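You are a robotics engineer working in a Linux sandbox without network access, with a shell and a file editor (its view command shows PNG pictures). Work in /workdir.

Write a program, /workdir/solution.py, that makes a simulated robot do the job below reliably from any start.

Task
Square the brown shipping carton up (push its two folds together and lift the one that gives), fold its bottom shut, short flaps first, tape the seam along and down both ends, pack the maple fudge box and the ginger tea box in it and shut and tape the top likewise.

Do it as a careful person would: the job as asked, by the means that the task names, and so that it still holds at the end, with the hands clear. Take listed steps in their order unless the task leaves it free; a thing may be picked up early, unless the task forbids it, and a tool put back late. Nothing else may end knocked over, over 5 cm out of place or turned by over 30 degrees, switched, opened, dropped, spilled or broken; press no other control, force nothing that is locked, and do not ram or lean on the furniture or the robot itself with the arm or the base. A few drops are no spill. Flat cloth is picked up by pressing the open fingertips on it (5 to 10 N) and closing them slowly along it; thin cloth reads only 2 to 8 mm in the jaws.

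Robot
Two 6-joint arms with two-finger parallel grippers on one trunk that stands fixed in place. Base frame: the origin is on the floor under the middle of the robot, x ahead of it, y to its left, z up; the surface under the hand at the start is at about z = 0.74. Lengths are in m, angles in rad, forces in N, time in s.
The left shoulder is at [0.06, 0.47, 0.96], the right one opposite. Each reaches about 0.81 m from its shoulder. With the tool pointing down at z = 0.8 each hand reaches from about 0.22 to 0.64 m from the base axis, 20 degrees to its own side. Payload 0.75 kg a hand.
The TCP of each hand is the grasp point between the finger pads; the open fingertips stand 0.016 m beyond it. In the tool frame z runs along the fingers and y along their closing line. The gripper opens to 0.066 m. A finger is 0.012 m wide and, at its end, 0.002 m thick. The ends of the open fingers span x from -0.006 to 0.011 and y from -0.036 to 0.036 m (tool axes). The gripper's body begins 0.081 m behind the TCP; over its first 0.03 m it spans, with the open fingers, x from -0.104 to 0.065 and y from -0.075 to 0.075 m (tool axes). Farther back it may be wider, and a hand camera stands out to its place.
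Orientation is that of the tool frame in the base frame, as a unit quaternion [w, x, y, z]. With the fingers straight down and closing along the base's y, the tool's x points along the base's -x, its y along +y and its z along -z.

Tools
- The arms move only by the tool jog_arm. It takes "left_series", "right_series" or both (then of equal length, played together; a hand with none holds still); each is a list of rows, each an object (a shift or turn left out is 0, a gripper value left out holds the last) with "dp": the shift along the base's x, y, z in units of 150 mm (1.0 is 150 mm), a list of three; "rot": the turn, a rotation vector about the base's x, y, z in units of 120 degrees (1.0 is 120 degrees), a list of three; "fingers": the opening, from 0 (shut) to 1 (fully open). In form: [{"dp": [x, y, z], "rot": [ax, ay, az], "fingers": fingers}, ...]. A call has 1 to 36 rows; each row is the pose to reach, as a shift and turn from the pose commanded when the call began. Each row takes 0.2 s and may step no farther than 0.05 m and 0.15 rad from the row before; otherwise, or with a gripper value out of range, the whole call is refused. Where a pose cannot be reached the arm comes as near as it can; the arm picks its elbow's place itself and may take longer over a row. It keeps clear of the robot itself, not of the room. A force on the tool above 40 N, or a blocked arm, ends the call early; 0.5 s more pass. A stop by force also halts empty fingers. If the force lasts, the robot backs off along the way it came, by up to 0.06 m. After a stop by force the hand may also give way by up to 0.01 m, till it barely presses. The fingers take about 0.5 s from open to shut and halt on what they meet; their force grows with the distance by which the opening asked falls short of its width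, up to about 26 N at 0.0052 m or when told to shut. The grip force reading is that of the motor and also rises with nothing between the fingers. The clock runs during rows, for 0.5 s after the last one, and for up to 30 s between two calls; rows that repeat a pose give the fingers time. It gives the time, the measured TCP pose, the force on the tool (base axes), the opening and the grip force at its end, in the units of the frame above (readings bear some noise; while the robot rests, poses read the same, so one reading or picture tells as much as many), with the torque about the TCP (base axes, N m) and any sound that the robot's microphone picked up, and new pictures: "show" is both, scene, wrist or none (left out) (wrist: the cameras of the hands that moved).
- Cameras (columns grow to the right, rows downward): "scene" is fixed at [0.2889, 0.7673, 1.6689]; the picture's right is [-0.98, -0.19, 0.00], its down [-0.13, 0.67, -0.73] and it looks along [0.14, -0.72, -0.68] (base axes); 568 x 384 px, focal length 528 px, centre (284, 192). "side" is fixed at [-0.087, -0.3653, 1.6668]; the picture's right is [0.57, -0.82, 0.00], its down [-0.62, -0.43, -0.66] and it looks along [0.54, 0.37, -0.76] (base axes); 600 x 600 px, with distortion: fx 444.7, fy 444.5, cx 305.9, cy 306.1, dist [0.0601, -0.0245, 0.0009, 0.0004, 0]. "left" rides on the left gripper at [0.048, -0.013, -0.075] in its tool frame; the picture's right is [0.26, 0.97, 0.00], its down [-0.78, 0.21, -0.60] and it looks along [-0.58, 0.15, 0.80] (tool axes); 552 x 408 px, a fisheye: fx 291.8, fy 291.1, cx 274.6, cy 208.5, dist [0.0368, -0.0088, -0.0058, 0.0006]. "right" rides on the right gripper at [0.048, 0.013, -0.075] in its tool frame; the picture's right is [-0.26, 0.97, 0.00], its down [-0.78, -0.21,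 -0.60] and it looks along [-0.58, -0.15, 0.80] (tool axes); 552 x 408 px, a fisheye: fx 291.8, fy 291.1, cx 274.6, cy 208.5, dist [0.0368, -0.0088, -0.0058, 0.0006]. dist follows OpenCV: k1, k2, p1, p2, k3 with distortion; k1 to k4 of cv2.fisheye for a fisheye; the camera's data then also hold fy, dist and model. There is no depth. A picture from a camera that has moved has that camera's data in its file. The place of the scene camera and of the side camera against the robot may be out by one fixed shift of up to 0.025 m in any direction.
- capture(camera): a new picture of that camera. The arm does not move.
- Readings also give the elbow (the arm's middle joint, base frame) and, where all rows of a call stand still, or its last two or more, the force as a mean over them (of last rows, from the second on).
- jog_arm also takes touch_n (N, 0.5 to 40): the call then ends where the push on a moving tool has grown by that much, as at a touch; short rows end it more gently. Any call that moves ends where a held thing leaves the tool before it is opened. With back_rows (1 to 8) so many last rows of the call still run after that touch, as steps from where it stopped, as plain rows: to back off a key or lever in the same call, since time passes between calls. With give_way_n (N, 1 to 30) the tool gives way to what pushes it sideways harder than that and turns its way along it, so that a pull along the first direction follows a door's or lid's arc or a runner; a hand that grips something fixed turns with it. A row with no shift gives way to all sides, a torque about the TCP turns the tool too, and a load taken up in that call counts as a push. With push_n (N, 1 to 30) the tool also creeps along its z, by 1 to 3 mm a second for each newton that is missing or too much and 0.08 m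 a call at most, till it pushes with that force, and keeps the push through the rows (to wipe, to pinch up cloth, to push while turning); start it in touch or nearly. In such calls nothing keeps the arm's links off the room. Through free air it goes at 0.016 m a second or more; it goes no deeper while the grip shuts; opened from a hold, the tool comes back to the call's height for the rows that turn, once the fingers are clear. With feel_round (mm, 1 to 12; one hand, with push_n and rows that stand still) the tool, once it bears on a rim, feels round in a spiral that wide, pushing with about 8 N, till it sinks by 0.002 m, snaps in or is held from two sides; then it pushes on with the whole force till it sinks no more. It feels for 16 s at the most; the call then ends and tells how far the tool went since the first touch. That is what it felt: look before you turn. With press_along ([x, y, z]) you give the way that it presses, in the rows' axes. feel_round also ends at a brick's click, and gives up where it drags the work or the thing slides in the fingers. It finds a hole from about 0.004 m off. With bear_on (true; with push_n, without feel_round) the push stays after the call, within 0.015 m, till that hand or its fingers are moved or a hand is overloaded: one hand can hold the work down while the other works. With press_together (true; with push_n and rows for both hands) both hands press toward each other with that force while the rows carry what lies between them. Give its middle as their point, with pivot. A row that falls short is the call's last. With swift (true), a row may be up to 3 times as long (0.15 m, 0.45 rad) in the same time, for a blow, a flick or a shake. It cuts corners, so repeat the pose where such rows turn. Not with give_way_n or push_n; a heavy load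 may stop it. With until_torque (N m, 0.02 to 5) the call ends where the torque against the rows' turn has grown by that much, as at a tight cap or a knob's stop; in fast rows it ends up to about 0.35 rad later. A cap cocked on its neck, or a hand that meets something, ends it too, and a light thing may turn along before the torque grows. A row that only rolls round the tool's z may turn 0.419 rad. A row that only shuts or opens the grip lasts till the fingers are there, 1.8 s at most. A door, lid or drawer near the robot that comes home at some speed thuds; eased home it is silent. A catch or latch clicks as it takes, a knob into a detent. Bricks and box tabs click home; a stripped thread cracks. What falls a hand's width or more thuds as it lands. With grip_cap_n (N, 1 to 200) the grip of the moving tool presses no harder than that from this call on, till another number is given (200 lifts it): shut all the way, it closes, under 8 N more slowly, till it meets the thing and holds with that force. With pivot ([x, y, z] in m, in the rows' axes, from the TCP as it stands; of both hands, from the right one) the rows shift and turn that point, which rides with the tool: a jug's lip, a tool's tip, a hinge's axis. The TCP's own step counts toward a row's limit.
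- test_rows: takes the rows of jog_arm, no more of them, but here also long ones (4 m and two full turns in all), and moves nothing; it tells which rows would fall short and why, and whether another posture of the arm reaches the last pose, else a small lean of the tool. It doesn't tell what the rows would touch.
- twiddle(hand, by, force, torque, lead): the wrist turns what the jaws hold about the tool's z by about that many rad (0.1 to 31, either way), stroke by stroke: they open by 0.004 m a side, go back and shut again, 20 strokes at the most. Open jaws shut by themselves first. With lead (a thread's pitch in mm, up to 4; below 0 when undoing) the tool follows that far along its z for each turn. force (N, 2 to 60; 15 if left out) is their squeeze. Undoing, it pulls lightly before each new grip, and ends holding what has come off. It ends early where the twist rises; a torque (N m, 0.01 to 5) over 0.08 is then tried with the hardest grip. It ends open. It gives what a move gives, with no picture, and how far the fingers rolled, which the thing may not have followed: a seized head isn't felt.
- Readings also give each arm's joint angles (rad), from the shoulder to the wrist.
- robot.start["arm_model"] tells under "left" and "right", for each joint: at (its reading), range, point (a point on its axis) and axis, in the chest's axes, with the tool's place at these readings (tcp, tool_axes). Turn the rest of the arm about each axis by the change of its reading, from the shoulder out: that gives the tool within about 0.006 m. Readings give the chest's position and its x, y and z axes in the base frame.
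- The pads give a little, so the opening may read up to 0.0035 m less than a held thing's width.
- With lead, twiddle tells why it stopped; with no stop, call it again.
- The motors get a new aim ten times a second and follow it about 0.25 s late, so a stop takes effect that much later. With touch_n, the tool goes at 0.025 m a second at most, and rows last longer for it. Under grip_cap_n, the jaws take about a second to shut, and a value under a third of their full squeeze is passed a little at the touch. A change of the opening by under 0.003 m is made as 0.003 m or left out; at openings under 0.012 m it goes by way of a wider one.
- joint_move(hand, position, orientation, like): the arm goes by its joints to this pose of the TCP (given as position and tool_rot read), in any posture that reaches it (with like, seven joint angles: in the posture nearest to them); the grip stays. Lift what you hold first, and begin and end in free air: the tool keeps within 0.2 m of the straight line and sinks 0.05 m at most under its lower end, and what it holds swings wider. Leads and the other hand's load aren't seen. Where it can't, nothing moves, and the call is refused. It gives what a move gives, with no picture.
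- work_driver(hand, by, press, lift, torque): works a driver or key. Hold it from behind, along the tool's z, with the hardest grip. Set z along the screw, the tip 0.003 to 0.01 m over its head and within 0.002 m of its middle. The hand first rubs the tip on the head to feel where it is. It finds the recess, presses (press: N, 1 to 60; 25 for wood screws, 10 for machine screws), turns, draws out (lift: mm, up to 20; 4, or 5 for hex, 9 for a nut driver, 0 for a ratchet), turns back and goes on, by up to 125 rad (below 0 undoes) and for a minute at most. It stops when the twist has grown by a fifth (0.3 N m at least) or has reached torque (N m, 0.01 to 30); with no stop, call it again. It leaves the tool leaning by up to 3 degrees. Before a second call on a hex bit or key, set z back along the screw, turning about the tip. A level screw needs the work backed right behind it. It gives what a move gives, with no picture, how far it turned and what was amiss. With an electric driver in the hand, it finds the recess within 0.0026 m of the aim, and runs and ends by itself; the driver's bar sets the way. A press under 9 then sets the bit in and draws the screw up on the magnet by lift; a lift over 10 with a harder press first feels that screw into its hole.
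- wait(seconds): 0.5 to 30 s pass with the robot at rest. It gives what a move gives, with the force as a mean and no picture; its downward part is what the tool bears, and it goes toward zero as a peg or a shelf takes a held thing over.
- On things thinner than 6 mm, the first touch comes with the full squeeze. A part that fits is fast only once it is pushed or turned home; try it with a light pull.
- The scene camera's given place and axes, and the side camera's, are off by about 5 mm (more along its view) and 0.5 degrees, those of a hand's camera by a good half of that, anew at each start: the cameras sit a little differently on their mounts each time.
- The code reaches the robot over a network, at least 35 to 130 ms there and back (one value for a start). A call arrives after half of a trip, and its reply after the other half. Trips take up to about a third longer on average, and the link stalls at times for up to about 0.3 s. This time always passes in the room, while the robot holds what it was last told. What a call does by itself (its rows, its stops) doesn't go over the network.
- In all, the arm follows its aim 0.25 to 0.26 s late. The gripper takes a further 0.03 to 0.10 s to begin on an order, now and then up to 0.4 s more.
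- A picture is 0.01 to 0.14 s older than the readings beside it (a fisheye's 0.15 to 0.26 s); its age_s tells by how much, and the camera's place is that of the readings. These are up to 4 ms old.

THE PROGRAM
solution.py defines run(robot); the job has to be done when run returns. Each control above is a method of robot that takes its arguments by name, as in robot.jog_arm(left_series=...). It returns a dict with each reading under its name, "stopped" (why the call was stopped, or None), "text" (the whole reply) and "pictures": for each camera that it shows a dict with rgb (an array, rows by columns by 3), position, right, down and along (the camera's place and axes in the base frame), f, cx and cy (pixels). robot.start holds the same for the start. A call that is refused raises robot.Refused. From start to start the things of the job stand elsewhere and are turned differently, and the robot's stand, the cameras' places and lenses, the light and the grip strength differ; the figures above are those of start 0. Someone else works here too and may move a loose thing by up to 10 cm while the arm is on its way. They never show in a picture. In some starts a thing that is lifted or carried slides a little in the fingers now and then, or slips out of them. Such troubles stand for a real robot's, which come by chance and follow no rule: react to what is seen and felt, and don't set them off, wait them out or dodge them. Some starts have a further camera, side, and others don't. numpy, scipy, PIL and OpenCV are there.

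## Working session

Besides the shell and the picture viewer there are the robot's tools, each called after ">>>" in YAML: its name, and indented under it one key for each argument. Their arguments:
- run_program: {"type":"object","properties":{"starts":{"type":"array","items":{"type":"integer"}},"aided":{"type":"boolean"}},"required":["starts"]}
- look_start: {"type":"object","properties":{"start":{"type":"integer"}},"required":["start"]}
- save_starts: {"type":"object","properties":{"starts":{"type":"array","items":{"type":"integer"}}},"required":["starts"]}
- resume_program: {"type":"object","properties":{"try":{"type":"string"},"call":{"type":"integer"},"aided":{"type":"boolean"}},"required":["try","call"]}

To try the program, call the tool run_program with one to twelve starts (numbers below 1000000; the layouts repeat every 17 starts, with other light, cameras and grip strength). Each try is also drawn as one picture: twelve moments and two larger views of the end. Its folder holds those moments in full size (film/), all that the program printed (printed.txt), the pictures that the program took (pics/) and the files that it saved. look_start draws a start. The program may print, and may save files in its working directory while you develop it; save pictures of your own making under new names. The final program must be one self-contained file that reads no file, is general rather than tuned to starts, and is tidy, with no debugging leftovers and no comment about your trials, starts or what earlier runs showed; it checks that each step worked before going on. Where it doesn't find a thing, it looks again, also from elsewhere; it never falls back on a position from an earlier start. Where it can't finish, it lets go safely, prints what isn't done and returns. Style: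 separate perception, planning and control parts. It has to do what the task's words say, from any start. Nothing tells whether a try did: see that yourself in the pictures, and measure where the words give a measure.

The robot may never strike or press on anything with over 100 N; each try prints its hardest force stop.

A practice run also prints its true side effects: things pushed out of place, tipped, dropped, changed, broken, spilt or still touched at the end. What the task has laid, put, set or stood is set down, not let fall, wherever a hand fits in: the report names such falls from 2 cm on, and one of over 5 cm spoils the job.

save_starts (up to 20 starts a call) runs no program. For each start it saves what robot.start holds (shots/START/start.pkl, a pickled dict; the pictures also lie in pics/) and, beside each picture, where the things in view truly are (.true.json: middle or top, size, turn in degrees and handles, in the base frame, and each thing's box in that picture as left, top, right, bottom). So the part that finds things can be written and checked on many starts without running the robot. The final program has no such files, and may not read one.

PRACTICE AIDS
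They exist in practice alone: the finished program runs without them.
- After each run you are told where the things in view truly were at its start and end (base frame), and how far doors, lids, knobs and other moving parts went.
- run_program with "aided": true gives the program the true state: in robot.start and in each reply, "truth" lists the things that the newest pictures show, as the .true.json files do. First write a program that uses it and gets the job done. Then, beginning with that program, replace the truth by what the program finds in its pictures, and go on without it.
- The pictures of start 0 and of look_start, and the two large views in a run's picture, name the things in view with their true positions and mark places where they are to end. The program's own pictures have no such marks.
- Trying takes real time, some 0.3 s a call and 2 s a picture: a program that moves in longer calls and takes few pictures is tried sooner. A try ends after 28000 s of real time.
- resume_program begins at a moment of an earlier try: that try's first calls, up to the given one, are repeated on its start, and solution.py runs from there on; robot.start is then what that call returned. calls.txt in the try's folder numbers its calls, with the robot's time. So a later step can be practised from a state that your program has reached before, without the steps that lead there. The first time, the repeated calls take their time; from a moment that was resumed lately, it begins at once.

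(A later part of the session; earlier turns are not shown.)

View /workdir/v/a.png

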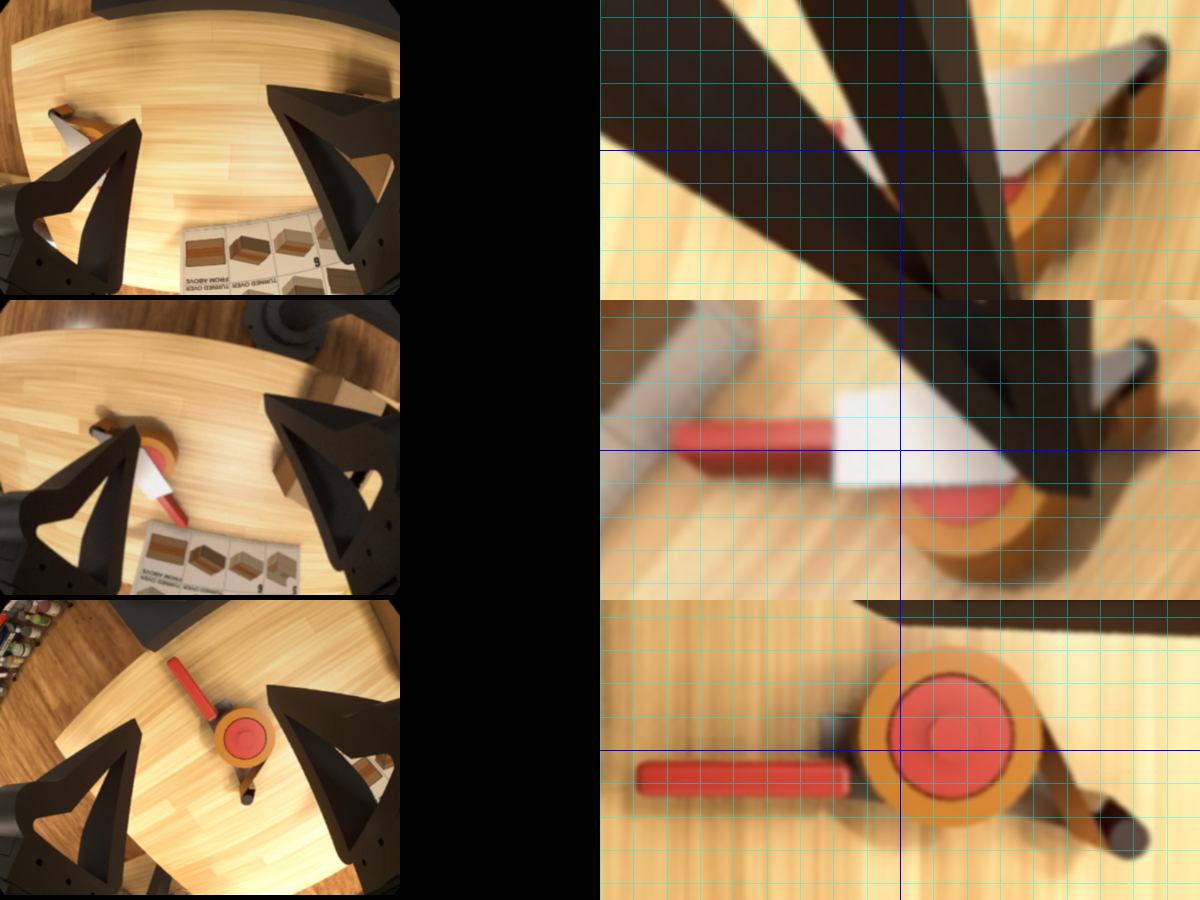

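```bash
cd /workdir; wc src/*; cat src/d_plan.py
```

```text
  210   908  6711 src/a_geo.py
  320  1940 16152 src/b_see.py
  179  1294  9123 src/c_things.py
  435  2843 23431 src/d_plan.py
  206  1045  9279 src/e_ctl.py
  475  2110 22757 src/f_job.py
  127   557  7792 src/z_dev.py
 1952 10697 95245 total


# =====================================================================================
# Planning: each plan is a dict of legs, in the order in which they are followed
# =====================================================================================

Leg = namedtuple('Leg', 'left right step turn settle', defaults=((), (), 0.026, 0.1, 0))


def tip_at(point, R, grip=None, load=None, x=TIP[0], y=0.0):
    """The pose that puts a point of the fingers' ends on `point`."""
    return Way(point - R @ vec(x, y, TIP[2]), R, grip, load)


def carried(way, start, goal, t=1.0):
    """The pose of a hand that has gone along with a thing a share t of the way between two places."""
    place = start.toward(goal, t)
    return way._replace(p=place.world(start.local(way.p)), R=place.R @ start.R.T @ way.R)


def carrying(way, start, goal):
    return [carried(way, start, goal, t) for t in np.linspace(0, 1, 7)]


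def facing(place, yaw):
    """The same place of a thing that looks alike after half a turn, with its yaw nearest to this one."""
    return place._replace(yaw=yaw + wrap(place.yaw - yaw, 180))


def raised(hand, way):
    """The pose lifted above everything on the table."""
    wrist = way.backed(HAND).p - SHOULDER[hand]
    lifted = np.r_[wrist[:2] * min(1, 0.51 / norm(wrist[:2])), max(wrist[2], 0.27)]
    return way.shifted(lifted - wrist).loaded()


def within_reach(hand, way):
    """The pose with the wrist leant toward the shoulder as far as it takes to reach it."""
    axis = unit(np.cross(way.p - SHOULDER[hand], Z))
    leant = [way.turned(way.p, axis, lean) for lean in range(0, 46, 3)]
    return next((way for way in leant if reach(hand, way) < 0.58), leant[-1])


def viewpoint(hand, target, swing, radius, height, roll=0):
    """A pose that shows the target between the open fingers; the wrist is placed about the shoulder."""
    wrist = np.r_[(SHOULDER[hand] + radius * heading(swing))[:2], height]
    sight = unit(target - wrist)
    R = frame(sight, np.cross(heading(swing + 90), sight)) @ rot_z(rad(roll)) @ rot_y(rad(15))
    way = Way(wrist + HAND * R[:, 2], R, 1, ZERO)
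    if inverse(hand, way)[4] > Q_MAX[4] - 0.15 and radius > 0.25:
        return viewpoint(hand, target, swing, radius - 0.02, height, roll)
    return way


def side_view(hand, target, variant=0):
    swing, radius, height = ((12, 0.33, 1.29), (20, 0.45, 1.25), (35, 0.28, 1.33))[variant]
    return viewpoint(hand, target, swing if hand == 'right' else -swing - 18, radius + 0.04 * (hand == 'left'), height)


def top_view(hand, target, variant=0):
    to_target = (target - SHOULDER[hand])[:2]
    swing, back, roll = ((0, 0, 0), (10, 0.08, 45), (-10, 0.08, -45))[variant]
    return viewpoint(hand, target, azimuth(to_target) + swing, np.clip(norm(to_target), 0.33, 0.5) - back, 1.25, roll)


def lid_view(carton, height):
    return viewpoint('right', carton.at(0.02, 0, height + LID), 33, 0.42, height + 1.16)


def calibration_views(hand, target):
    swing = azimuth(target - SHOULDER[hand])
    return [viewpoint(hand, target, swing + aside, *rest) for aside, *rest in
            ((0, 0.5, 1.23, 0), (-20, 0.42, 1.22, 80), (0, 0.33, 1.33, 150), (0, 0.25, 1.18, 0), (20, 0.42, 1.22, -80))]


def tray_half_width(tray):
    """How far the tray extends from its middle along the base's y."""
    return abs(tray.R[1]) @ TRAY.blocks[0].half


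def plan_tray_slide(tray, goal):
    """Pinch the rim where the line of travel leaves the tray on its left, and slide it over the table."""
    line = unit((goal.p - tray.p) * np.sign(goal.y - tray.y) + 0.05 * Y)

    def on_rim(out, distance):
        along = np.cross(Z, out)
        aside = np.clip(distance * (line @ along) / max(line @ out, 0.1), -0.06, 0.06)
        way = tip_at(tray.p + distance * out + aside * along + 0.004 * Z, frame(between(80, -out, -Z), along), 0.4, ZERO)
        return line @ out - 40 * max(0, reach('left', way) - 0.57), way

    sides = (tray.u, 0.103), (-tray.u, 0.103), (tray.v, 0.133), (-tray.v, 0.133)
    pinch = max((on_rim(*side) for side in sides), key=lambda option: option[0])[1]
    slide, down = carrying(pinch.opened(0), tray, goal), pinch.loaded(2.5 * Z)
    return dict(hover=Leg([pinch.shifted(0.07 * Z).opened(1)], settle=1),
                pinch=Leg([pinch, down] + [down.opened(0)] * 4, step=0.012),
                slide=Leg(slide, step=0.01),
                leave=Leg([slide[-1].opened(0.4)] * 3 + [slide[-1].opened(0.4).shifted(0.1 * Z)], step=0.015))


def plan_drag(flat, goal):
    """Press on the flat carton and slide it; it takes both hands to turn it."""
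    def press(hand, x, y, pitch):
        inward = heading(-100 if hand == 'left' else 90)
        R = frame(between(pitch, inward, -Z), inward)
        return [tip_at(flat.toward(goal, t).at(x, y, 0.011), R, 0.3, ZERO, x=0) for t in np.linspace(0, 1, 7)]

    paths = dict(left=press('left', -0.15, np.clip(0.4 - flat.at(-0.15, 0)[0], -0.04, 0.04), 68),
                 right=press('right', 0.06, 0.02, 75))
    if max(reach('left', way) for way in paths['left']) > 0.59:
        goal = goal._replace(yaw=flat.yaw, y=goal.y + 0.02)
        paths = dict(right=press('right', *0.08 * unit(flat.local(goal.p))[:2], 70))

    def leg(stage, **pace):
        return Leg(**{hand: stage(path) for hand, path in paths.items()}, **pace)

    return dict(hover=leg(lambda path: [path[0].shifted(0.06 * Z).opened(1)], settle=1),
                press=leg(lambda path: [path[0], path[0].loaded(4 * Z)], step=0.008),
                slide=leg(lambda path: [way.loaded(4 * Z + 2.5 * unit(path[0].p - path[-1].p)) for way in path],
                          step=0.008, turn=0.04),
                leave=leg(lambda path: [path[-1], path[-1].shifted(0.06 * Z)], step=0.015))


def plan_square(flat):
    """The left hand backs one fold while the right pushes the other, lifts it and bends it past square."""
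    u = flat.u
    left_fold, hinge = flat.at(-0.185, 0), flat.at(0.035, 0, BOARD)

    def left(push, z, bearing=0):
        R = frame(between(44, u, -Z), -flat.v)
        return tip_at(left_fold + push * u + z * Z, R, 0, bearing * Z, y=0.0025 * np.sign(R[2, 1]))

    def right(angle, radius, push=0.0, bearing=0):
        R = frame(between(50, -u, -Z), -flat.v)
        point = hinge + radius * between(angle, u, Z) - push * u
        return tip_at(point, R, 0.15, bearing * Z, y=0.0075 * np.sign(R[2, 1]))

    def lift(*stages):
        return Leg([left(push / 5, 0.001, 1) for _, push in stages],
                   [right(angle, 0.15 - angle * 7e-5, push) for angle, push in stages], step=0.005)

    return dict(hover=Leg([left(-0.015, 0.05)], [right(18, 0.173)]),
                lower=Leg([left(-0.012, 0.012)], [right(6, 0.163)], step=0.012, settle=2),
                touch=Leg([left(-0.012, 0.001, 1.5), left(0, 0.001, 1.5)],
                          [right(1.6, 0.162, 0, 1.5), right(1.9, 0.15, 0.004, 1.5)], step=0.003),
                push=lift((3, 0.03), (5, 0.045), (10, 0.045), (20, 0.036)),
                lift=lift((33, 0.02), (45, 0.02), (58, 0.012), (70, 0.012), (86, 0.01), (98, 0.01)),
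                ease=Leg([left(-0.015, 0.004)], [right(108, 0.141, 0.006)], step=0.004),
                clear=Leg([left(-0.05, 0.02), left(-0.16, 0.15)], step=0.015),
                bend=Leg(right=[right(angle, 0.146, 0.003) for angle in (118, 128) + (136,) * 40], step=0.006),
                leave=Leg(right=[right(*stage) for stage in ((125, 0.149), (110, 0.15), (95, 0.152), (80, 0.158),
                                                             (70, 0.2))], step=0.008))


def plan_stand(flat, angle, goal):
    """Pinch the upper bottom flap, tip the tube up clear of the table and stand it on its top flaps."""
    tube, shear = flat.moved(END - 0.185, 0), 2 * SIDE * np.cos(rad(angle))
    middle = tube.at(shear / 2, 0, SIDE + BOARD / 2)
    grasp = Way(tube.at(shear + 0.05, -SIDE_RIM - 0.06, 2 * SIDE * np.sin(rad(angle)) + BOARD / 2),
                frame(between(20, tube.v, -tube.u), tube.u), 0)
    slanted = grasp.turned(grasp.p, -tube.u, 15).opened(0.7)

    def tipped(t, clearance):
        rise = (SIDE + BOARD / 2) * (np.cos(rad(90 * t)) - 1) + ON_FLAPS * np.sin(rad(90 * t)) + clearance
        return carried(grasp.turned(middle, -tube.u, 90 * t).shifted(rise * Z), tube, goal, t)

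    return dict(hover=Leg(right=[slanted.backed(0.06)], settle=2),
                pinch=Leg(right=[slanted] + [slanted.opened(0)] * 4, step=0.01),
                tip=Leg(right=[tipped(t, min(0.02, 0.04 * t)) for t in np.linspace(1 / 6, 1, 9)], step=0.01),
                land=Leg(right=[tipped(1, 0.02)] * 2 + [tipped(1, -0.002)], step=0.006),
                leave=Leg(right=[tipped(1, z).opened(0.5) for z in (0, 0, 0, 0.055)], step=0.015))


def flap_push(carton, height, wall, angle, radius, aside, torque, R, grip=0, finger=0.0):
    """A fingertip on the outer face of a flap at that angle, bearing the crease's torque."""
    out, distance, rim, _ = WALLS[wall]
    out = carton.R @ out
    normal = between(angle - 90, Z, -out)
    point = carton.at(0, 0, height + rim) + distance * out + radius * between(angle, Z, -out) + 0.002 * normal
    corner = np.tanh(5 * normal @ R)
    return tip_at(point + aside, R, grip, normal * torque / radius,
                  x=TIP[0] - 0.005 * corner[0], y=finger - 0.002 * corner[1])


def plan_short_flaps(carton, height):
    """Fold both short flaps at once and in one line, as an open tube shears easily.

    Each hand straddles its flap and pushes with a pad; the open right hand then holds both down."""
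    u, v = carton.u, carton.v
    holding = frame(between(75, -u, -Z), -v)
    outer = 0.034 * np.sign(holding[:, 1] @ u)

    def push(wall, angle, creep, *hand):
        torque = np.interp(angle, (0, 15, 90), (0, 0.18, 0.18))
        return flap_push(carton, height, wall, angle, 0.058 + creep * max(angle, 0) / 90, 0.012 * v, torque, *hand)

    def left(angle):
        R = frame(between(45, between(25, u, v), -Z), -between(115, u, v))
        grip = np.interp(angle, (60, 88), (0.7, 0))
        return push(0, angle, -0.017, R, grip, -0.035 * grip * np.sign(R[2, 1]))

    def right(angle):
        return push(1, angle, 0.008, holding, 1, outer)

    hold = tip_at(carton.at(0.0156, 0.018, height + 0.0288), holding, 1, 3.5 * Z - u, y=outer)
    sweep = (-20, 0, 15, 30, 45, 60, 69, 78, 88)
    return dict(hover=Leg([left(-28).shifted(0.05 * Z)], [right(-28).shifted(0.05 * Z)], settle=1),
                lower=Leg([left(-22)], [right(-22)], step=0.015, settle=1),
                fold=Leg([left(a) for a in sweep], [right(a) for a in sweep], step=0.007),
                hold=Leg([left(93)], [hold], step=0.004, settle=1),
                clear=Leg([left(93).shifted(d).loaded() for d in (0.02 * Z - 0.01 * u, 0.11 * Z - 0.03 * u)], step=0.015),
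                leave=Leg(right=[hold.shifted(d).loaded() for d in (0.03 * Z, 0.13 * Z + 0.035 * u)], step=0.015))


def plan_first_long_flap(carton, height, rest, goal):
    """Pinch the end of the long flap that rests at the given angle, fold it, and slide the carton by it."""
    hinge = carton.at(-0.094, -SIDE, height + SIDE_RIM)

    def at(angle, grip=0):
        return Way(hinge + 0.058 * Z, frame(between(25, carton.u, -Z), -Z), grip, ZERO).turned(hinge, -carton.u, angle)

    released = carried(at(45, 0.3), carton, goal)
    return dict(hover=Leg([at(rest, 0.7).backed(0.06)], settle=1),
                pinch=Leg([at(rest, 0.7)] + [at(rest)] * 4, step=0.012),
                fold=Leg([at(angle) for angle in np.linspace(rest, 80, 7)], step=0.007),
                ease=Leg([at(65), at(55)]),
                slide=Leg(carrying(at(55), carton, goal), step=0.01),
                leave=Leg([released.opened(0)] + [released] * 3 + [released.backed(0.06)], step=0.01))


def long_flap_sweep(carton, height, wall, rest, aside, R):
    """The stages of a fingertip that folds a long flap flat and holds it so, to set its crease."""
    def at(angle):
        return flap_push(carton, height, wall, angle, 0.058, aside, np.interp(angle - rest, (0, 50), (0, 0.5)), R)

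    start, back = at(rest - 20), at(35).loaded()
    return dict(hover=[start.shifted(0.05 * Z)], lower=[start],
                fold=[at(angle) for angle in np.linspace(rest, 90, 7)] + [at(90)] * 25,
                leave=[at(65).loaded(), back, back.shifted(0.06 * Z)])


SWEEP_PACE = dict(hover={}, lower=dict(step=0.015, settle=1), fold=dict(step=0.007), leave=dict(step=0.015))


def plan_second_long_flap(carton, height):
    right = long_flap_sweep(carton, height, 3, 0, -0.01 * carton.u, frame(between(50, -carton.u, -Z), -carton.v))
    return {stage: Leg(right=right[stage], **pace) for stage, pace in SWEEP_PACE.items()}


def plan_crease(carton, height, rest):
    """Press both long flaps flat at once, each hand from its own side."""
    left, right = (long_flap_sweep(carton, height, wall, rest, ZERO, frame(between(42, inward, -Z), -carton.u))
                   for wall, inward in ((3, -carton.v), (2, carton.v)))
    return {stage: Leg(left[stage], right[stage], **pace) for stage, pace in SWEEP_PACE.items()}


# The tape gun and the tool that holds it, in the gun's own axes about its middle.
GUN_WEIGHT, GUN_HALF_WIDTH = 4.5, 0.029
GUN_MASS_CENTRE, ROLLER = vec(0.02, -0.005, 0), vec(0.137, -0.051, 0)
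GUN_GRASP = Way(vec(-0.055, -0.017, 0.004), frame(-Z, -X))


def gun_pose(grasp, roller, travel, lean, force=ZERO, pry=0):
    """The hand's pose for a place of the roller, the handle leaning along the travel.

    The jaws alone cannot press the roller sideways; twisted by `pry` they act as a spring that does."""
    x, y = -between(lean, Z, travel), -between(lean, travel, -Z)
    G = np.c_[x, y, np.cross(x, y)]
    weight = -GUN_WEIGHT * Z
    torque = np.cross(G @ (ROLLER - grasp.p), force) + np.cross(G @ (GUN_MASS_CENTRE - grasp.p), weight)
    return Way(roller + G @ (grasp.p - ROLLER), G @ grasp.R @ rot_z(rad(pry)), 0, np.r_[force + weight, torque])


def gun_grip(gun, grasp=GUN_GRASP):
    """The hand on the handle of the gun that lies on its side."""
    return Way(gun.world(grasp.p + GUN_HALF_WIDTH * Z), gun.R @ grasp.R, 0, ZERO)


def gun_lift(gun, grasp):
    """The slide to where the wrist has room, then the roll over the gun's lower edge until it hangs."""
    free = Place(min(gun.x, 0.46), np.clip(gun.y, -0.53, -0.42), np.clip(gun.yaw, -25, -3))
    rolled = [gun_grip(free, grasp).turned(free.at(0, -0.05), free.u, angle).shifted(z * Z).loaded(-weight * Z)
              for angle, z, weight in ((0, 0, 0), (20, 0, 2), (40, 0, 2), (62, 0.002, 2.5), (70, 0.03, 4), (85, 0.08, 5))]
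    hanging = gun_pose(grasp, free.p + (0.03, 0.05, 0.11), -free.u, 20)
    return carrying(gun_grip(gun, grasp), gun, free), rolled + [hanging]


def plan_take_gun(gun):
    slide, lift = gun_lift(gun, GUN_GRASP)
    return dict(hover=Leg(right=[slide[0].opened(0.8).shifted(0.06 * Z)], settle=2),
                grasp=Leg(right=[slide[0].opened(0.8)] + slide[:1] * 5, step=0.012),
                slide=Leg(right=slide, step=0.012),
                lift=Leg(right=lift[:-1], step=0.012, turn=0.07),
                hang=Leg(right=lift[-1:]))


def plan_return_gun(gun, grasp):
    slide, lift = gun_lift(gun, grasp)
    return dict(bring=Leg(right=lift[:-3:-1]),
                lay=Leg(right=lift[-3::-1], step=0.01, turn=0.07),
                slide=Leg(right=slide[::-1], step=0.012),
                leave=Leg(right=[slide[0].opened(0.8).shifted(z * Z) for z in (0, 0, 0, 0, 0.12)], step=0.02))


def plan_fetch_gun(gun, home):
    """Slide a gun that lies astray back to its place, and turn it there."""
    there, home = home._replace(yaw=gun.yaw), home._replace(yaw=gun.yaw + np.clip(wrap(home.yaw - gun.yaw), -125, 125))

    def path(grip):
        ways = carrying(grip, gun, there) + carrying(carried(grip, gun, there), there, home)
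        return [within_reach('right', way) for way in ways]

    grip = gun_grip(gun)
    slide = max(path(grip), path(grip.turned(grip.p, Z, 180)), key=lambda ways: posture('right', ways, 0)[1])
    return dict(hover=Leg(right=[slide[0].opened(1).shifted(0.06 * Z)], settle=2),
                grasp=Leg(right=[slide[0].opened(1)] + slide[:1] * 5, step=0.012),
                slide=Leg(right=slide, step=0.012),
                leave=Leg(right=[slide[-1].opened(0.8).shifted(z * Z) for z in (0, 0, 0, 0, 0.12)], step=0.02))


def plan_close_seam(carton, height):
    """The open left hand wedges both long flaps down at the seam's near end."""
    R = frame(between(50, carton.u, -Z), -Z)

    def press(z, grip, force):
        return tip_at(carton.at(-0.075, 0, height + LID + z), R, grip, force * Z, x=0.005)

    down = press(0.001, 0.45, 13)
    return dict(hover=Leg([press(0.07, 1, 0)], settle=1),
                press=Leg([press(0.045, 1, 0), press(0.02, 1, 8), press(0.008, 0.8, 11), down], step=0.006),
                leave=Leg([down.shifted(d).loaded() for d in (ZERO, 0.04 * Z, 0.04 * Z, 0.05 * Z + 0.2 * carton.v)],
                          step=0.015))


def plan_steady(carton, height):
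    """The left hand holds the carton down beside the taped seam."""
    R = frame(between(45, between(20, -carton.v, carton.u), -Z), Z)
    touch = tip_at(carton.at(0.03, 0.04, height + LID), R, 1, ZERO, x=-0.002)
    return dict(hover=Leg([touch.shifted(0.05 * Z + 0.12 * carton.v), touch.shifted(0.05 * Z),
                           touch.shifted(0.015 * Z)], settle=1),
                press=Leg([touch, touch.loaded(10 * Z)], step=0.004),
                leave=Leg([touch, touch.shifted(0.05 * Z), touch.shifted(0.05 * Z + 0.1 * carton.v)]))


def plan_tape(carton, height, grasp):
    """Roll one strip up the far wall, along the seam toward the robot and down the near wall."""
    d = -carton.u
    wedge = plan_close_seam(carton, height)['press'].left[-1]
    steady = plan_steady(carton, height)['press'].left[-1]

    def roller(x, z, lean, force=ZERO, pry=0):
        return gun_pose(grasp, carton.at(END + 0.002 - x, 0, height + LID + z), d, lean, force, pry)

    def leg(*right, left=(), step=0.004, turn=0.05, settle=0):
        return Leg(left, right, step, turn, settle)

    far, far_pry, near, near_pry = 13, 20, 61, -18
    begin, end = (-0.053, -0.057) if height == ON_FLAPS else (-0.047, -0.054)
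    return dict(
        bring=leg(roller(-0.03, 0.05, far).shifted(-0.2 * Y), step=0.026, turn=0.1),
        behind=leg(roller(-0.026, 0.04, far + 5), roller(-0.023, begin, far), step=0.015, settle=2),
        far_press=leg(roller(-0.012, begin, far, -3 * d), roller(-0.012, begin, far, -6 * d, far_pry),
                      left=[wedge, wedge.loaded(13 * Z + 3 * d)], step=0.003),
        far_wall=leg(roller(-0.012, -0.007, far, -6 * d, far_pry)),
        far_ease=leg(roller(-0.012, -0.007, far, -2.5 * d), left=[wedge]),
        far_edge=leg(roller(-0.012, 0.027, far, -1.5 * d), roller(0.016, 0.025, far), roller(0.016, 0.012, far, 6 * Z),
                     roller(0.03, 0.012, 10, 7 * Z)),
        first_half=leg(roller(0.1, 0.012, 3, 7 * Z), step=0.005),
        second_half=leg(roller(0.18, 0.012, 25, 7 * Z), roller(0.21, 0.012, 40, 7 * Z), step=0.008, turn=0.1),
        near_edge=leg(roller(0.222, 0.012, 42, 7 * Z), roller(0.238, 0.012, 45, 6 * Z),
                      roller(0.24, -0.012, near, d), turn=0.1),
        near_press=leg(roller(0.24, -0.012, near, 2 * d), roller(0.24, -0.012, near, 6 * d, near_pry),
                       left=[steady.loaded(10 * Z - 2 * d)]),
        near_wall=leg(roller(0.24, end, near, 6 * d, near_pry)),
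        near_ease=leg(roller(0.243, end + 0.003, near - 5), left=[steady]),
        tear=leg(roller(0.26, -0.05, 25), roller(0.29, -0.05, 10), roller(0.29, 0.06, 10), step=0.015, turn=0.1),
        leave=leg(roller(0.1, 0.07, 10).shifted(-0.3 * Y), step=0.02))


def plan_turn_over(carton, goal):
    """Squeeze the long walls between both open hands, lift, roll half a turn and set the carton down."""
    start, top, end = carton.at(0, 0, ON_FLAPS + 0.002), carton.at(0, 0, 0.21), goal.at(0, 0, ON_BOTTOM - 0.002)

    def hand(side, middle, roll, pitch=0, gap=0.0, force=7):
        out = side * carton.v
        R = rot(side * carton.u * rad(pitch)) @ rot(-carton.v * rad(roll)) @ frame(-out, Z)
        return tip_at(middle + (SIDE + BOARD / 2 + gap) * out, R, 1, force * out, x=TIP[0] - pitch / 4000)

    def leg(*stages, **pace):
        return Leg([hand(1, *stage) for stage in stages], [hand(-1, *stage) for stage in stages], **pace)

    return dict(hover=leg((start, 0, 0, 0.04, 0), settle=2),
                squeeze=leg((start, 0, 0, 0, 0), (start, 0), step=0.006),
                lift=leg((start + 0.03 * Z, 0), (top, 0), step=0.01),
                roll=leg((top, 90), (top, 180)),
                lower=leg((end + 0.06 * Z, 180), step=0.01),
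                land=leg((end - 0.002 * Z, 180, 20), (end, 180, 20, 0, 0), step=0.005),
                leave=leg((end, 180, 20, 0.02, 0), (end + 0.18 * Z, 180, 30, 0.04, 0), step=0.02))


def plan_swing(carton, height, goal):
    """Pinch the upright long flap on the right and slide the carton round."""
    pinch = Way(carton.at(0, -SIDE, height + 0.12), frame(-Z, -carton.u), 0)
    slide = carrying(pinch, carton, goal)
    return dict(hover=Leg(right=[pinch.opened(0.6).shifted(0.05 * Z)], settle=1),
                pinch=Leg(right=[pinch.opened(0.6)] + [pinch] * 4, step=0.012),
                slide=Leg(right=slide, step=0.012),
                leave=Leg(right=[slide[-1].opened(0.5).shifted(z * Z) for z in (0, 0, 0, 0.05)], step=0.012))


def plan_push_aside(carton, distance):
    """Push the packed carton to the right, low on its wall, with both fingertips."""
    touch = tip_at(carton.at(0, SIDE + BOARD / 2, 0.04), frame(between(40, -carton.v, -Z), -Z), 1, ZERO, x=-0.001)
    pushed = touch.shifted(-distance * carton.v)
    return dict(hover=Leg([touch.shifted(0.04 * carton.v + 0.03 * Z)], settle=1),
                push=Leg([touch, touch.loaded(2 * carton.v), pushed.loaded(2 * carton.v)], step=0.008),
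                leave=Leg([pushed.backed(0.06)], step=0.015))


def plan_pack(box, shape, carton, side):
    """Take a box by its top and stand it beside a long wall, the hand leaning away from that wall's flap."""
    box, tall = facing(box, -45), 2 * shape.blocks[0].half[2]
    grasp = Way(box.at(0, 0, tall + 0.008), frame(-Z, -box.u), 0)
    floor = carton.at(0, side * 0.032, 2 * BOARD)
    stood = Way(floor + (tall + 0.004) * Z, frame(-Z, -carton.u), 0)
    stood = stood.turned(floor - side * 0.025 * carton.v, side * carton.u, 10)
    over = stood.turned(stood.p, -carton.v, 20).shifted(0.23 * Z - 0.01 * carton.u)
    released = stood.shifted(0.002 * Z).opened((2 * shape.blocks[0].half[1] + 0.008) / OPENING)
    return dict(hover=Leg([grasp.opened(1).shifted(0.05 * Z)], settle=2),
                lower=Leg([grasp.opened(1)], step=0.012, settle=1),
                grasp=Leg([grasp] * 7),
                lift=Leg([grasp.shifted(0.015 * Z)] * 2, step=0.008),
                carry=Leg([grasp.shifted(0.09 * Z), within_reach('left', grasp.shifted(0.225 * Z)), over], step=0.024),
                enter=Leg([stood.turned(stood.p, -carton.v, 12).shifted(0.1 * Z)], step=0.018, settle=1),
                stand=Leg([stood.shifted(0.002 * Z)], step=0.008),
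                leave=Leg([released] * 4 + [within_reach('left', released.shifted(0.135 * Z))], step=0.015))
```

```bash
cd /workdir; cat src/f_job.py
```

```text
# =====================================================================================
# The job
# =====================================================================================

SEEN = 0.4                                   # least agreement at which a thing counts as found
WORK = Place(0.42, -0.07, 0)                 # the middle of the space that both hands reach well
ATTEMPTS = 6

# What the tape may be heard to do while a strip begins, is held, is laid, ends and is torn off.
BEGINS, HOLDS, RUNS, ENDS, TEARS = '.*rip', '(rip)*', '(rip)+', 'rip.*', '.*'


class Thing:
    """What is known of a thing: where it was last seen, what it may look like and which hands look at it."""

    def __init__(self, name, shape, hands, guess, turn, span=0.03):
        self.name, self.hands, self.place, self.turn, self.span = name, hands, guess, turn, span
        self.shape, self.expected, self.home = shape, (), None

    @property
    def middle(self):
        return self.place.world((*self.expected, self.shape)[0].spots.mean(0) * (1, 1, 0.7))

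    def expect(self, place, *shapes):
        self.place, self.expected = place, shapes

    def note(self, seen):
        self.place, self.shape, self.expected = seen.place, seen.shape, ()


class Job:
    def __init__(self, robot):
        self.rig = Rig(robot)
        left_side = WORK.moved(0.04, 0.25)
        self.carton = Thing('carton', FLAT, ('left', 'right'), WORK.moved(0.02, -0.1, -90), 45)
        self.tray = Thing('tray', TRAY, ('left',), left_side, 90)
        self.fudge = Thing('maple fudge box', FUDGE, ('left',), left_side, 90, 0.09)
        self.tea = Thing('ginger tea box', TEA, ('left',), left_side, 90, 0.09)
        self.gun = Thing('tape gun', GUN, ('right',), WORK.moved(0, -0.45), 60)
        self.leaflet = None
        self.seat, self.felt = GUN_GRASP, ZERO   # how the gun is seen to be held, and the correction felt
        self.strip_laid = False
        self.put_down = {}                   # for a hand that carries something, how to set it down

    @property
    def form(self):
        return self.carton.shape.form

    # ---- Looking ----

    def find(self, thing):
        """Update the thing's place, searching more widely and from other viewpoints if need be."""
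        pose = top_view if len(thing.hands) == 1 else side_view
        for variant in range(3):
            views = self.rig.look_from(**{hand: pose(hand, thing.middle, variant) for hand in thing.hands})
            sightings = []
            for span, turn, enough in ((thing.span, 12, SEEN + 0.1), (0.16 + 0.05 * variant, thing.turn, SEEN)):
                sightings += [locate(views, shape, thing.place, span, turn) for shape in (*thing.expected, thing.shape)]
                if best(sightings).score > enough:
                    thing.note(best(sightings))
                    return views
        raise Setback(f'the {thing.name} is not seen as it should be')

    def see_carton(self):
        """Find the carton, and measure what can still move on it."""
        carton = self.carton
        views = self.find(carton)
        if carton.shape is not FLAT and self.form.height != ON_BOTTOM and self.form.flaps[0] < 80:
            carton.note(measure_walls(views, carton))
        if self.form.height:
            carton.note(measure_flaps(views, carton))
        return views

    def see_box(self, box):
        """Find a box, then look straight down on it to tell where it ends."""
        self.find(box)
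        views = self.find(box)
        box.note(best(fit(views, box.shape, box.place.moved(along, 0)) for along in np.linspace(-0.032, 0.032, 9)))

    def still_there(self, thing, views):
        place = refine(views, thing.shape, thing.place)
        return place.near(thing.place, 0.008, 4) and max(agreement(view, thing.shape, place) for view in views) > 0.22

    def approach(self, thing, planner, *later):
        """Bring the hands to a plan's start, planning anew if the thing is no longer where it was."""
        for _ in range(3):
            plan, planned = planner(), thing.place
            self.rig.enter(plan, *later)
            if self.still_there(thing, self.rig.look(*[hand for hand in SHOULDER if getattr(plan['hover'], hand)])):
                return plan
            self.find(thing)
            if thing.place.near(planned, 0.004, 2):
                self.rig.enter(plan, *later)
                return plan
        raise Setback(f'the {thing.name} does not stay in place')

    def pinch(self, plan, hand):
        self.rig.follow(plan['pinch'])
        require(0.001 < self.rig.arms[hand].gap < 0.009, 'the fingers closed beside the edge they were to pinch')

    def calibrate(self):
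        """Calibrate both arms on the flat carton and the tray."""
        rig, marks = self.rig, (self.carton, self.tray)
        for thing, hand in zip(marks, ('right', 'left')):
            rig.arms[hand].calibration = Calibration(hand)
            for _ in range(2):
                views = rig.look_from(**{hand: top_view(hand, thing.middle)})
                thing.note(locate(views, thing.shape, thing.place, 0.22, thing.turn))
            rig.swing_to(hand, [side_view(hand, WORK.p)])
        views = []
        for hand, target in (('right', self.carton.middle), ('left', (self.carton.middle + self.tray.middle) / 2)):
            for pose in calibration_views(hand, target) + [side_view(hand, self.carton.middle)]:
                views += rig.look_from(**{hand: pose})
        sightings = {}
        for thing in marks:
            found = [(view, locate([view], thing.shape, thing.place, 0.06, 10)) for view in views]
            sightings[thing.shape] = [(view, seen.place) for view, seen in found if seen.score > 0.3]
            require(len(sightings[thing.shape]) >= 3, f'the {thing.name} is not seen')
        places = calibrate(list(rig.arms.values()), views, sightings)
        for thing in marks:
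            thing.place = places[thing.shape]
        require(sum(agreement(view, FLAT, self.carton.place) > SEEN for view in views) >= len(views) - 2,
                'the pictures of the carton do not agree')

    def survey(self):
        self.find(self.gun)
        self.gun.home = self.gun.place
        behind = WORK.moved(0.24, -0.12, -90)
        views = self.rig.look_from(right=viewpoint('right', behind.at(0, 0, 0.08), 40, 0.3, 1.3),
                                   left=viewpoint('left', behind.at(0, 0, 0.08), -50, 0.4, 1.3))
        self.leaflet = locate(views, LEAFLET, behind, 0.22, 20)

    # ---- Making room ----

    def room_ahead(self):
        """The x up to which the table is free in front of the leaflet."""
        score, place, _ = self.leaflet
        if score < SEEN:
            return WORK.x + 0.14
        along = np.clip((WORK.y - place.y) / place.u[1] + vec(-0.2, 0.2), -0.21, 0.21)
        return (place.x + along * place.u[0]).min()

    def squaring_place(self):
        return Place(min(WORK.x + 0.01, self.room_ahead() - 0.16), max(self.gun.place.y + 0.405, WORK.y - 0.105), -90)

    def taping_place(self):
        return Place(np.clip(self.room_ahead() - 0.15, WORK.x - 0.02, WORK.x + 0.015), WORK.y - 0.005, -4)

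    def slide_tray(self, goal, tolerance):
        tray = self.tray
        for _ in range(3):
            if tray.place.near(facing(goal, tray.place.yaw), tolerance, 15):
                return
            plan = self.approach(tray, lambda: plan_tray_slide(tray.place, facing(goal, tray.place.yaw)))
            tray.home = tray.home or tray.place
            self.pinch(plan, 'left')
            self.rig.follow(plan['slide'], plan['leave'])
            tray.expect(goal)
            self.find(tray)
        raise Setback('the tray does not slide to its place')

    def clear_tray(self):
        self.find(self.tray)
        y = max(self.squaring_place().y + 0.345, WORK.y + 0.3) + tray_half_width(self.tray.place)
        if self.tray.place.y < y:
            self.slide_tray(Place(WORK.x + 0.04, y, self.tray.place.yaw), 0.035)

    def restore_tray(self):
        carton, home = self.carton, self.tray.home
        if not home:
            return
        limit = home.y - tray_half_width(home) - SIDE - 0.02
        if carton.place.y > limit:
            plan = self.approach(carton, lambda: plan_push_aside(carton.place, carton.place.y - limit + 0.02))
            self.rig.follow(plan['push'], plan['leave'])
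            carton.expect(carton.place._replace(y=limit - 0.02))
            self.find(carton)
            require(carton.place.y < limit, "the carton is still in the tray's place")
        self.find(self.tray)
        self.slide_tray(home, 0.025)

    # ---- Erecting and folding ----

    def align_carton(self):
        carton, goal = self.carton, self.squaring_place()
        for _ in range(5):
            self.find(carton)
            if carton.place.near(goal.moved(-0.01, 0), 0.025, 4):
                return
            plan = self.approach(carton, lambda: plan_drag(carton.place, goal))
            self.rig.follow(plan['press'], plan['slide'], plan['leave'])
            carton.expect(goal)
        raise Setback('the flat carton does not slide into reach')

    def square(self):
        rig, carton = self.rig, self.carton
        if carton.shape is FLAT:
            self.align_carton()
        if self.form.wall < 85:
            plan = self.approach(carton, lambda: plan_square(carton.place))
            carton.expect(carton.place, *map(lying_tube, range(10, 80, 7)))
            rig.follow(plan['lower'], plan['touch'])
            rig.skim('right')
            rig.follow(plan['push'])
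            require(carton.shape is not FLAT or norm(rig.left.pose.p - rig.right.pose.p) > 0.36, 'the fold did not give')
            rig.follow(*[plan[leg] for leg in ('lift', 'ease', 'clear', 'bend', 'leave')])
            carton.expect(carton.place, *map(lying_tube, (92, 85, 78, 99)))
            self.see_carton()
        require(self.form.wall >= 85, 'the carton springs back out of square')

    def stand(self):
        rig, carton = self.rig, self.carton
        if not self.form.height:
            goal = Place(min(self.squaring_place().x, WORK.x - 0.01), WORK.y + 0.01, -90)
            plan = self.approach(carton, lambda: plan_stand(carton.place, self.form.wall, goal))
            self.pinch(plan, 'right')
            carton.expect(goal, *[standing_carton(ON_FLAPS, OPEN, wall) for wall in (91, 84, 98)])
            rig.follow(plan['tip'], plan['land'], plan['leave'])
            self.see_carton()
        require(self.form.height, 'the carton does not stand')

    def swing(self, goal, tolerance):
        """Have the open carton at this place."""
        carton = self.carton
        if not carton.place.near(goal, tolerance, 8):
            plan = self.approach(carton, lambda: plan_swing(carton.place, self.form.height, goal))
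            self.pinch(plan, 'right')
            self.rig.follow(plan['slide'], plan['leave'])
            carton.expect(goal)
            self.find(carton)
        require(carton.place.near(goal, tolerance, 8), 'the open carton does not slide into reach')

    def fold_short_flaps(self):
        """Returns the leg by which the right hand, which holds them down, lets them go."""
        carton, height = self.carton, self.form.height
        self.swing(WORK.moved(-0.01, 0.05, -90), 0.07)
        plan = self.approach(carton, lambda: plan_short_flaps(carton.place, height))
        carton.expect(carton.place, *[standing_carton(height, (55, 55, 0, 0), wall) for wall in (90, 82, 98)])
        self.rig.follow(plan['lower'], plan['fold'], plan['hold'], plan['clear'])
        return plan['leave']

    def fold(self):
        rig, carton, goal = self.rig, self.carton, self.taping_place()
        height, (*_, first, second) = self.form.height, self.form.flaps
        if second < 20:
            release = [self.fold_short_flaps()] if first < 20 else []
            pinched = plan_first_long_flap(carton.place, height, first, goal)
            pushed = plan_second_long_flap(carton.place, height)
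            rig.enter(pinched)
            require(not release or short_flap_down(*rig.look('left'), carton.place, height), 'a short flap has sprung up')
            self.pinch(pinched, 'left')
            carton.expect(carton.place, *[standing_carton(height, (*CREASED[:3], angle)) for angle in (40, 0)])
            rig.follow(pinched['fold'], *release)
            rig.enter(pushed)
            rig.follow(pushed['lower'], pushed['fold'], pinched['ease'], pushed['leave'])
            rig.swing_to('right', [side_view('right', carton.middle)])
            rig.follow(pinched['slide'], pinched['leave'])
            carton.expect(goal, standing_carton(height, CREASED))
            self.see_carton()
        require(min(self.form.flaps[2:]) >= 20, 'the long flaps are not folded in')

    def crease(self):
        """Have the carton at the taping place, with its long flaps low enough for one hand to shut both."""
        rig, carton, height, goal = self.rig, self.carton, self.form.height, self.taping_place()
        if not carton.place.near(goal, 0.025, 6) and self.form.flaps[2] < 70:
            plan = self.approach(carton, lambda: plan_first_long_flap(carton.place, height, self.form.flaps[2], goal))
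            self.pinch(plan, 'left')
            rig.follow(plan['slide'], plan['leave'])
            carton.expect(goal)
            self.see_carton()
            require(carton.place.near(goal, 0.025, 6), 'the carton does not slide to where it can be taped')
        if min(self.form.flaps[2:]) < 48:
            plan = self.approach(carton, lambda: plan_crease(carton.place, height, min(self.form.flaps[2:])))
            rig.follow(plan['lower'], plan['fold'], plan['leave'])
            carton.expect(carton.place, standing_carton(height, (88, 88, 54, 54)))
            self.see_carton()
        require(min(self.form.flaps[2:]) > 40, 'the long flaps spring back too far')

    def close_seam(self):
        rig, carton, height = self.rig, self.carton, self.form.height
        plan = self.approach(carton, lambda: plan_close_seam(carton.place, height))
        rig.follow(plan['press'])
        views = rig.look_from(right=lid_view(carton.place, height))
        shut = measure_flaps(views, locate(views, standing_carton(height, SHUT), carton.place, 0.015, 4), least=40)
        carton.expect(carton.place.toward(shut.place, 0.5), standing_carton(height, SHUT))
        require(min(shut.shape.form.flaps) > 80 and shut.place.near(carton.place, 0.007, 2.5),
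                'the flaps are not shut under the hand')

    # ---- Taping ----

    def grasp_gun(self, plan, widest):
        self.rig.follow(plan['grasp'])
        require(0.0195 < self.rig.right.gap < widest, "the tape gun's handle is not in the fingers")

    def fetch_gun(self):
        """Have the gun lying at its own place."""
        gun = self.gun
        for _ in range(3):
            self.find(gun)
            if gun.place.near(gun.home, 0.035, 15):
                return
            plan = self.approach(gun, lambda: plan_fetch_gun(gun.place, gun.home))
            self.grasp_gun(plan, 0.04)
            self.rig.follow(plan['slide'], plan['leave'])
            gun.expect(gun.home)
        raise Setback('the tape gun does not slide back to its place')

    def take_gun(self):
        plan = self.approach(self.gun, lambda: plan_take_gun(self.gun.place),
                             plan_tape(self.carton.place, self.form.height, GUN_GRASP))
        self.grasp_gun(plan, 0.0235)
        self.rig.follow(plan['slide'])
        self.seat, self.felt, self.put_down['right'] = GUN_GRASP, ZERO, self.abandon_strip
        self.rig.follow(plan['lift'], plan['hang'])

    def return_gun(self):
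        self.see_grasp()
        plan = plan_return_gun(self.gun.home, self.seat)
        self.rig.follow(plan['bring'], plan['lay'])
        del self.put_down['right']
        self.gun.expect(self.gun.home)
        self.rig.follow(plan['slide'], plan['leave'])

    def abandon_strip(self):
        pose = self.rig.right.pose
        if pose.p[1] > self.carton.place.y - 0.15:
            self.rig.follow(Leg(right=[pose.shifted(0.09 * Z).loaded(-GUN_WEIGHT * Z)], step=0.012))
            self.roll(TEARS, 'leave')
        self.return_gun()

    @property
    def grasp(self):
        return self.seat.shifted(self.felt)

    def see_grasp(self):
        self.seat = gun_seat(*self.rig.look('right'), GUN_GRASP)
        require(self.rig.right.gap > 0.018, 'the tape gun has left the fingers')

    def feel_grasp(self):
        """Correct the gun's seat in the fingers from the hand's height while the roller bears on the lid."""
        arm = self.rig.right
        up = self.seat.R @ arm.pose.R[2]
        above = arm.pose.p[2] + up @ (ROLLER - self.grasp.p) - (TABLE + self.form.height + LID + 0.012)
        require(abs(above) < 0.014 and norm((arm.pose.p - arm.aim.p)[:2]) < 0.011 and arm.gap < 0.0235,
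                'the roller does not run on the lid')
        self.felt = np.clip(self.felt + up * above, -0.012, 0.012)

    def roll(self, sounds, *legs):
        """Follow legs of the taping plan, listening for the tape coming off the roll and for its tearing."""
        plan = plan_tape(self.carton.place, self.form.height, self.grasp)
        heard = re.findall(r'\b(rip|snap)\b', self.rig.follow(*[plan[leg] for leg in legs]))
        require(re.fullmatch(sounds, ''.join(heard)), 'the tape tore off too soon' if heard else 'no tape came off')

    def lay_strip(self):
        rig, place, height = self.rig, self.carton.place, self.form.height
        wedge, steady = plan_close_seam(place, height), plan_steady(place, height)
        self.see_grasp()
        require(self.seat.distance(GUN_GRASP, 0.016, 0.14) < 1, 'the tape gun has slid in the fingers')
        self.roll(TEARS, 'bring')
        self.see_grasp()
        self.roll(TEARS, 'behind')
        self.roll(BEGINS, 'far_press', 'far_wall', 'far_ease')
        self.see_grasp()
        self.roll(HOLDS, 'far_edge')
        self.feel_grasp()
        self.roll(RUNS, 'first_half')
        self.feel_grasp()
        rig.follow(wedge['leave'])
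        self.roll(RUNS, 'second_half')
        self.feel_grasp()
        rig.enter(steady)
        rig.follow(steady['press'])
        self.roll(HOLDS, 'near_edge', 'near_press')
        self.roll(ENDS, 'near_wall')
        self.strip_laid = True
        self.carton.expect(place, taped_carton(height))
        self.roll(TEARS, 'near_ease', 'tear', 'leave')
        self.return_gun()
        rig.follow(steady['leave'])

    def tape(self):
        if not self.strip_laid:
            self.fetch_gun()
            self.crease()
            self.close_seam()
            self.take_gun()
            self.lay_strip()
        self.fetch_gun()
        views = self.see_carton()
        self.strip_laid = False
        require(tape_cover(views, self.carton.place, self.form.height) > 0.85, 'the tape does not hold the whole seam')

    # ---- Turning and packing ----

    def turn_over(self):
        carton = self.carton
        if self.form.height == ON_FLAPS:
            plan = self.approach(carton, lambda: plan_turn_over(carton.place, self.taping_place()))
            self.rig.follow(*[plan[leg] for leg in ('squeeze', 'lift', 'roll', 'lower', 'land', 'leave')])
            carton.note(Sighting(1, self.taping_place(), standing_carton(ON_BOTTOM, OPEN)))
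        if tape_cover(self.find(carton), carton.place, ON_FLAPS) > 0.7:
            carton.shape = taped_carton(ON_FLAPS)
            raise Setback('the carton is still upside down')

    def packed(self, box):
        along, across, _ = abs(self.carton.place.local(box.place.p))
        return along < END - 0.03 and across < SIDE

    def pack(self, box, side):
        rig, carton = self.rig, self.carton
        self.swing(WORK.moved(-0.02, 0.09, -90), 0.02)
        if not box.home:
            box.place = box.home = self.tray.place
        self.see_box(box)
        if not self.packed(box):
            plan = self.approach(box, lambda: plan_pack(box.place, box.shape, carton.place, side))
            require(self.still_there(carton, rig.look_from(right=side_view('right', carton.middle))),
                    'the carton has moved')
            rig.follow(plan['lower'])
            rig.follow(plan['grasp'], grip_cap_n=GENTLE_GRIP)
            width = 2 * box.shape.blocks[0].half[1]
            require(abs(rig.left.gap - width) < 0.004, f'the {box.name} is not in the fingers')
            rig.follow(plan['lift'], plan['carry'], plan['enter'], plan['stand'])
            rig.follow(plan['leave'], grip_cap_n=FULL_GRIP)
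            box.expect(carton.place.moved(0, side * 0.032))
            self.find(box)
            self.find(carton)
        require(self.packed(box), f'the {box.name} is not in the carton')

    # ---- The whole ----

    def steps(self):
        return [('find the carton and the tray', self.calibrate), ('find the tape gun', self.survey),
                ('make room', self.clear_tray), ('square the carton up', self.square),
                ('stand it bottom up', self.stand), ('fold the bottom shut', self.fold),
                ('tape the bottom', self.tape), ('turn the carton over', self.turn_over),
                ('pack the maple fudge box', lambda: self.pack(self.fudge, 1)),
                ('pack the ginger tea box', lambda: self.pack(self.tea, -1)),
                ('fold the top shut', self.fold), ('tape the top', self.tape),
                ('put the tray back', self.restore_tray)]

    def let_go(self):
        """Set down what is still held and bring both hands clear."""
        for hand in ('right', 'left'):
            arm = self.rig.arms[hand]
            for _ in range(2):
                if hand in self.put_down and arm.gap > 0.018:
                    with suppress(Setback):
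                        self.put_down[hand]()
            if self.put_down.pop(hand, None) and hand == 'right':
                self.gun.place, self.gun.turn = Place(*arm.pose.backed(-0.05).p[:2], 0), 180
            with suppress(Setback):
                self.rig.withdraw(hand)

    def attempt(self, name, step):
        for attempt in range(ATTEMPTS):
            try:
                if attempt and self.leaflet:
                    self.see_carton()
                step()
                return True
            except Setback as setback:
                print(f'Setback while trying to {name}: {setback}')
                self.let_go()
        return False


def run(robot):
    job = Job(robot)
    steps = job.steps()
    while steps and job.attempt(*steps[0]):
        del steps[0]
    print('Not done: ' + ', '.join(name for name, _ in steps) if steps else 'The carton is packed and taped.')
```

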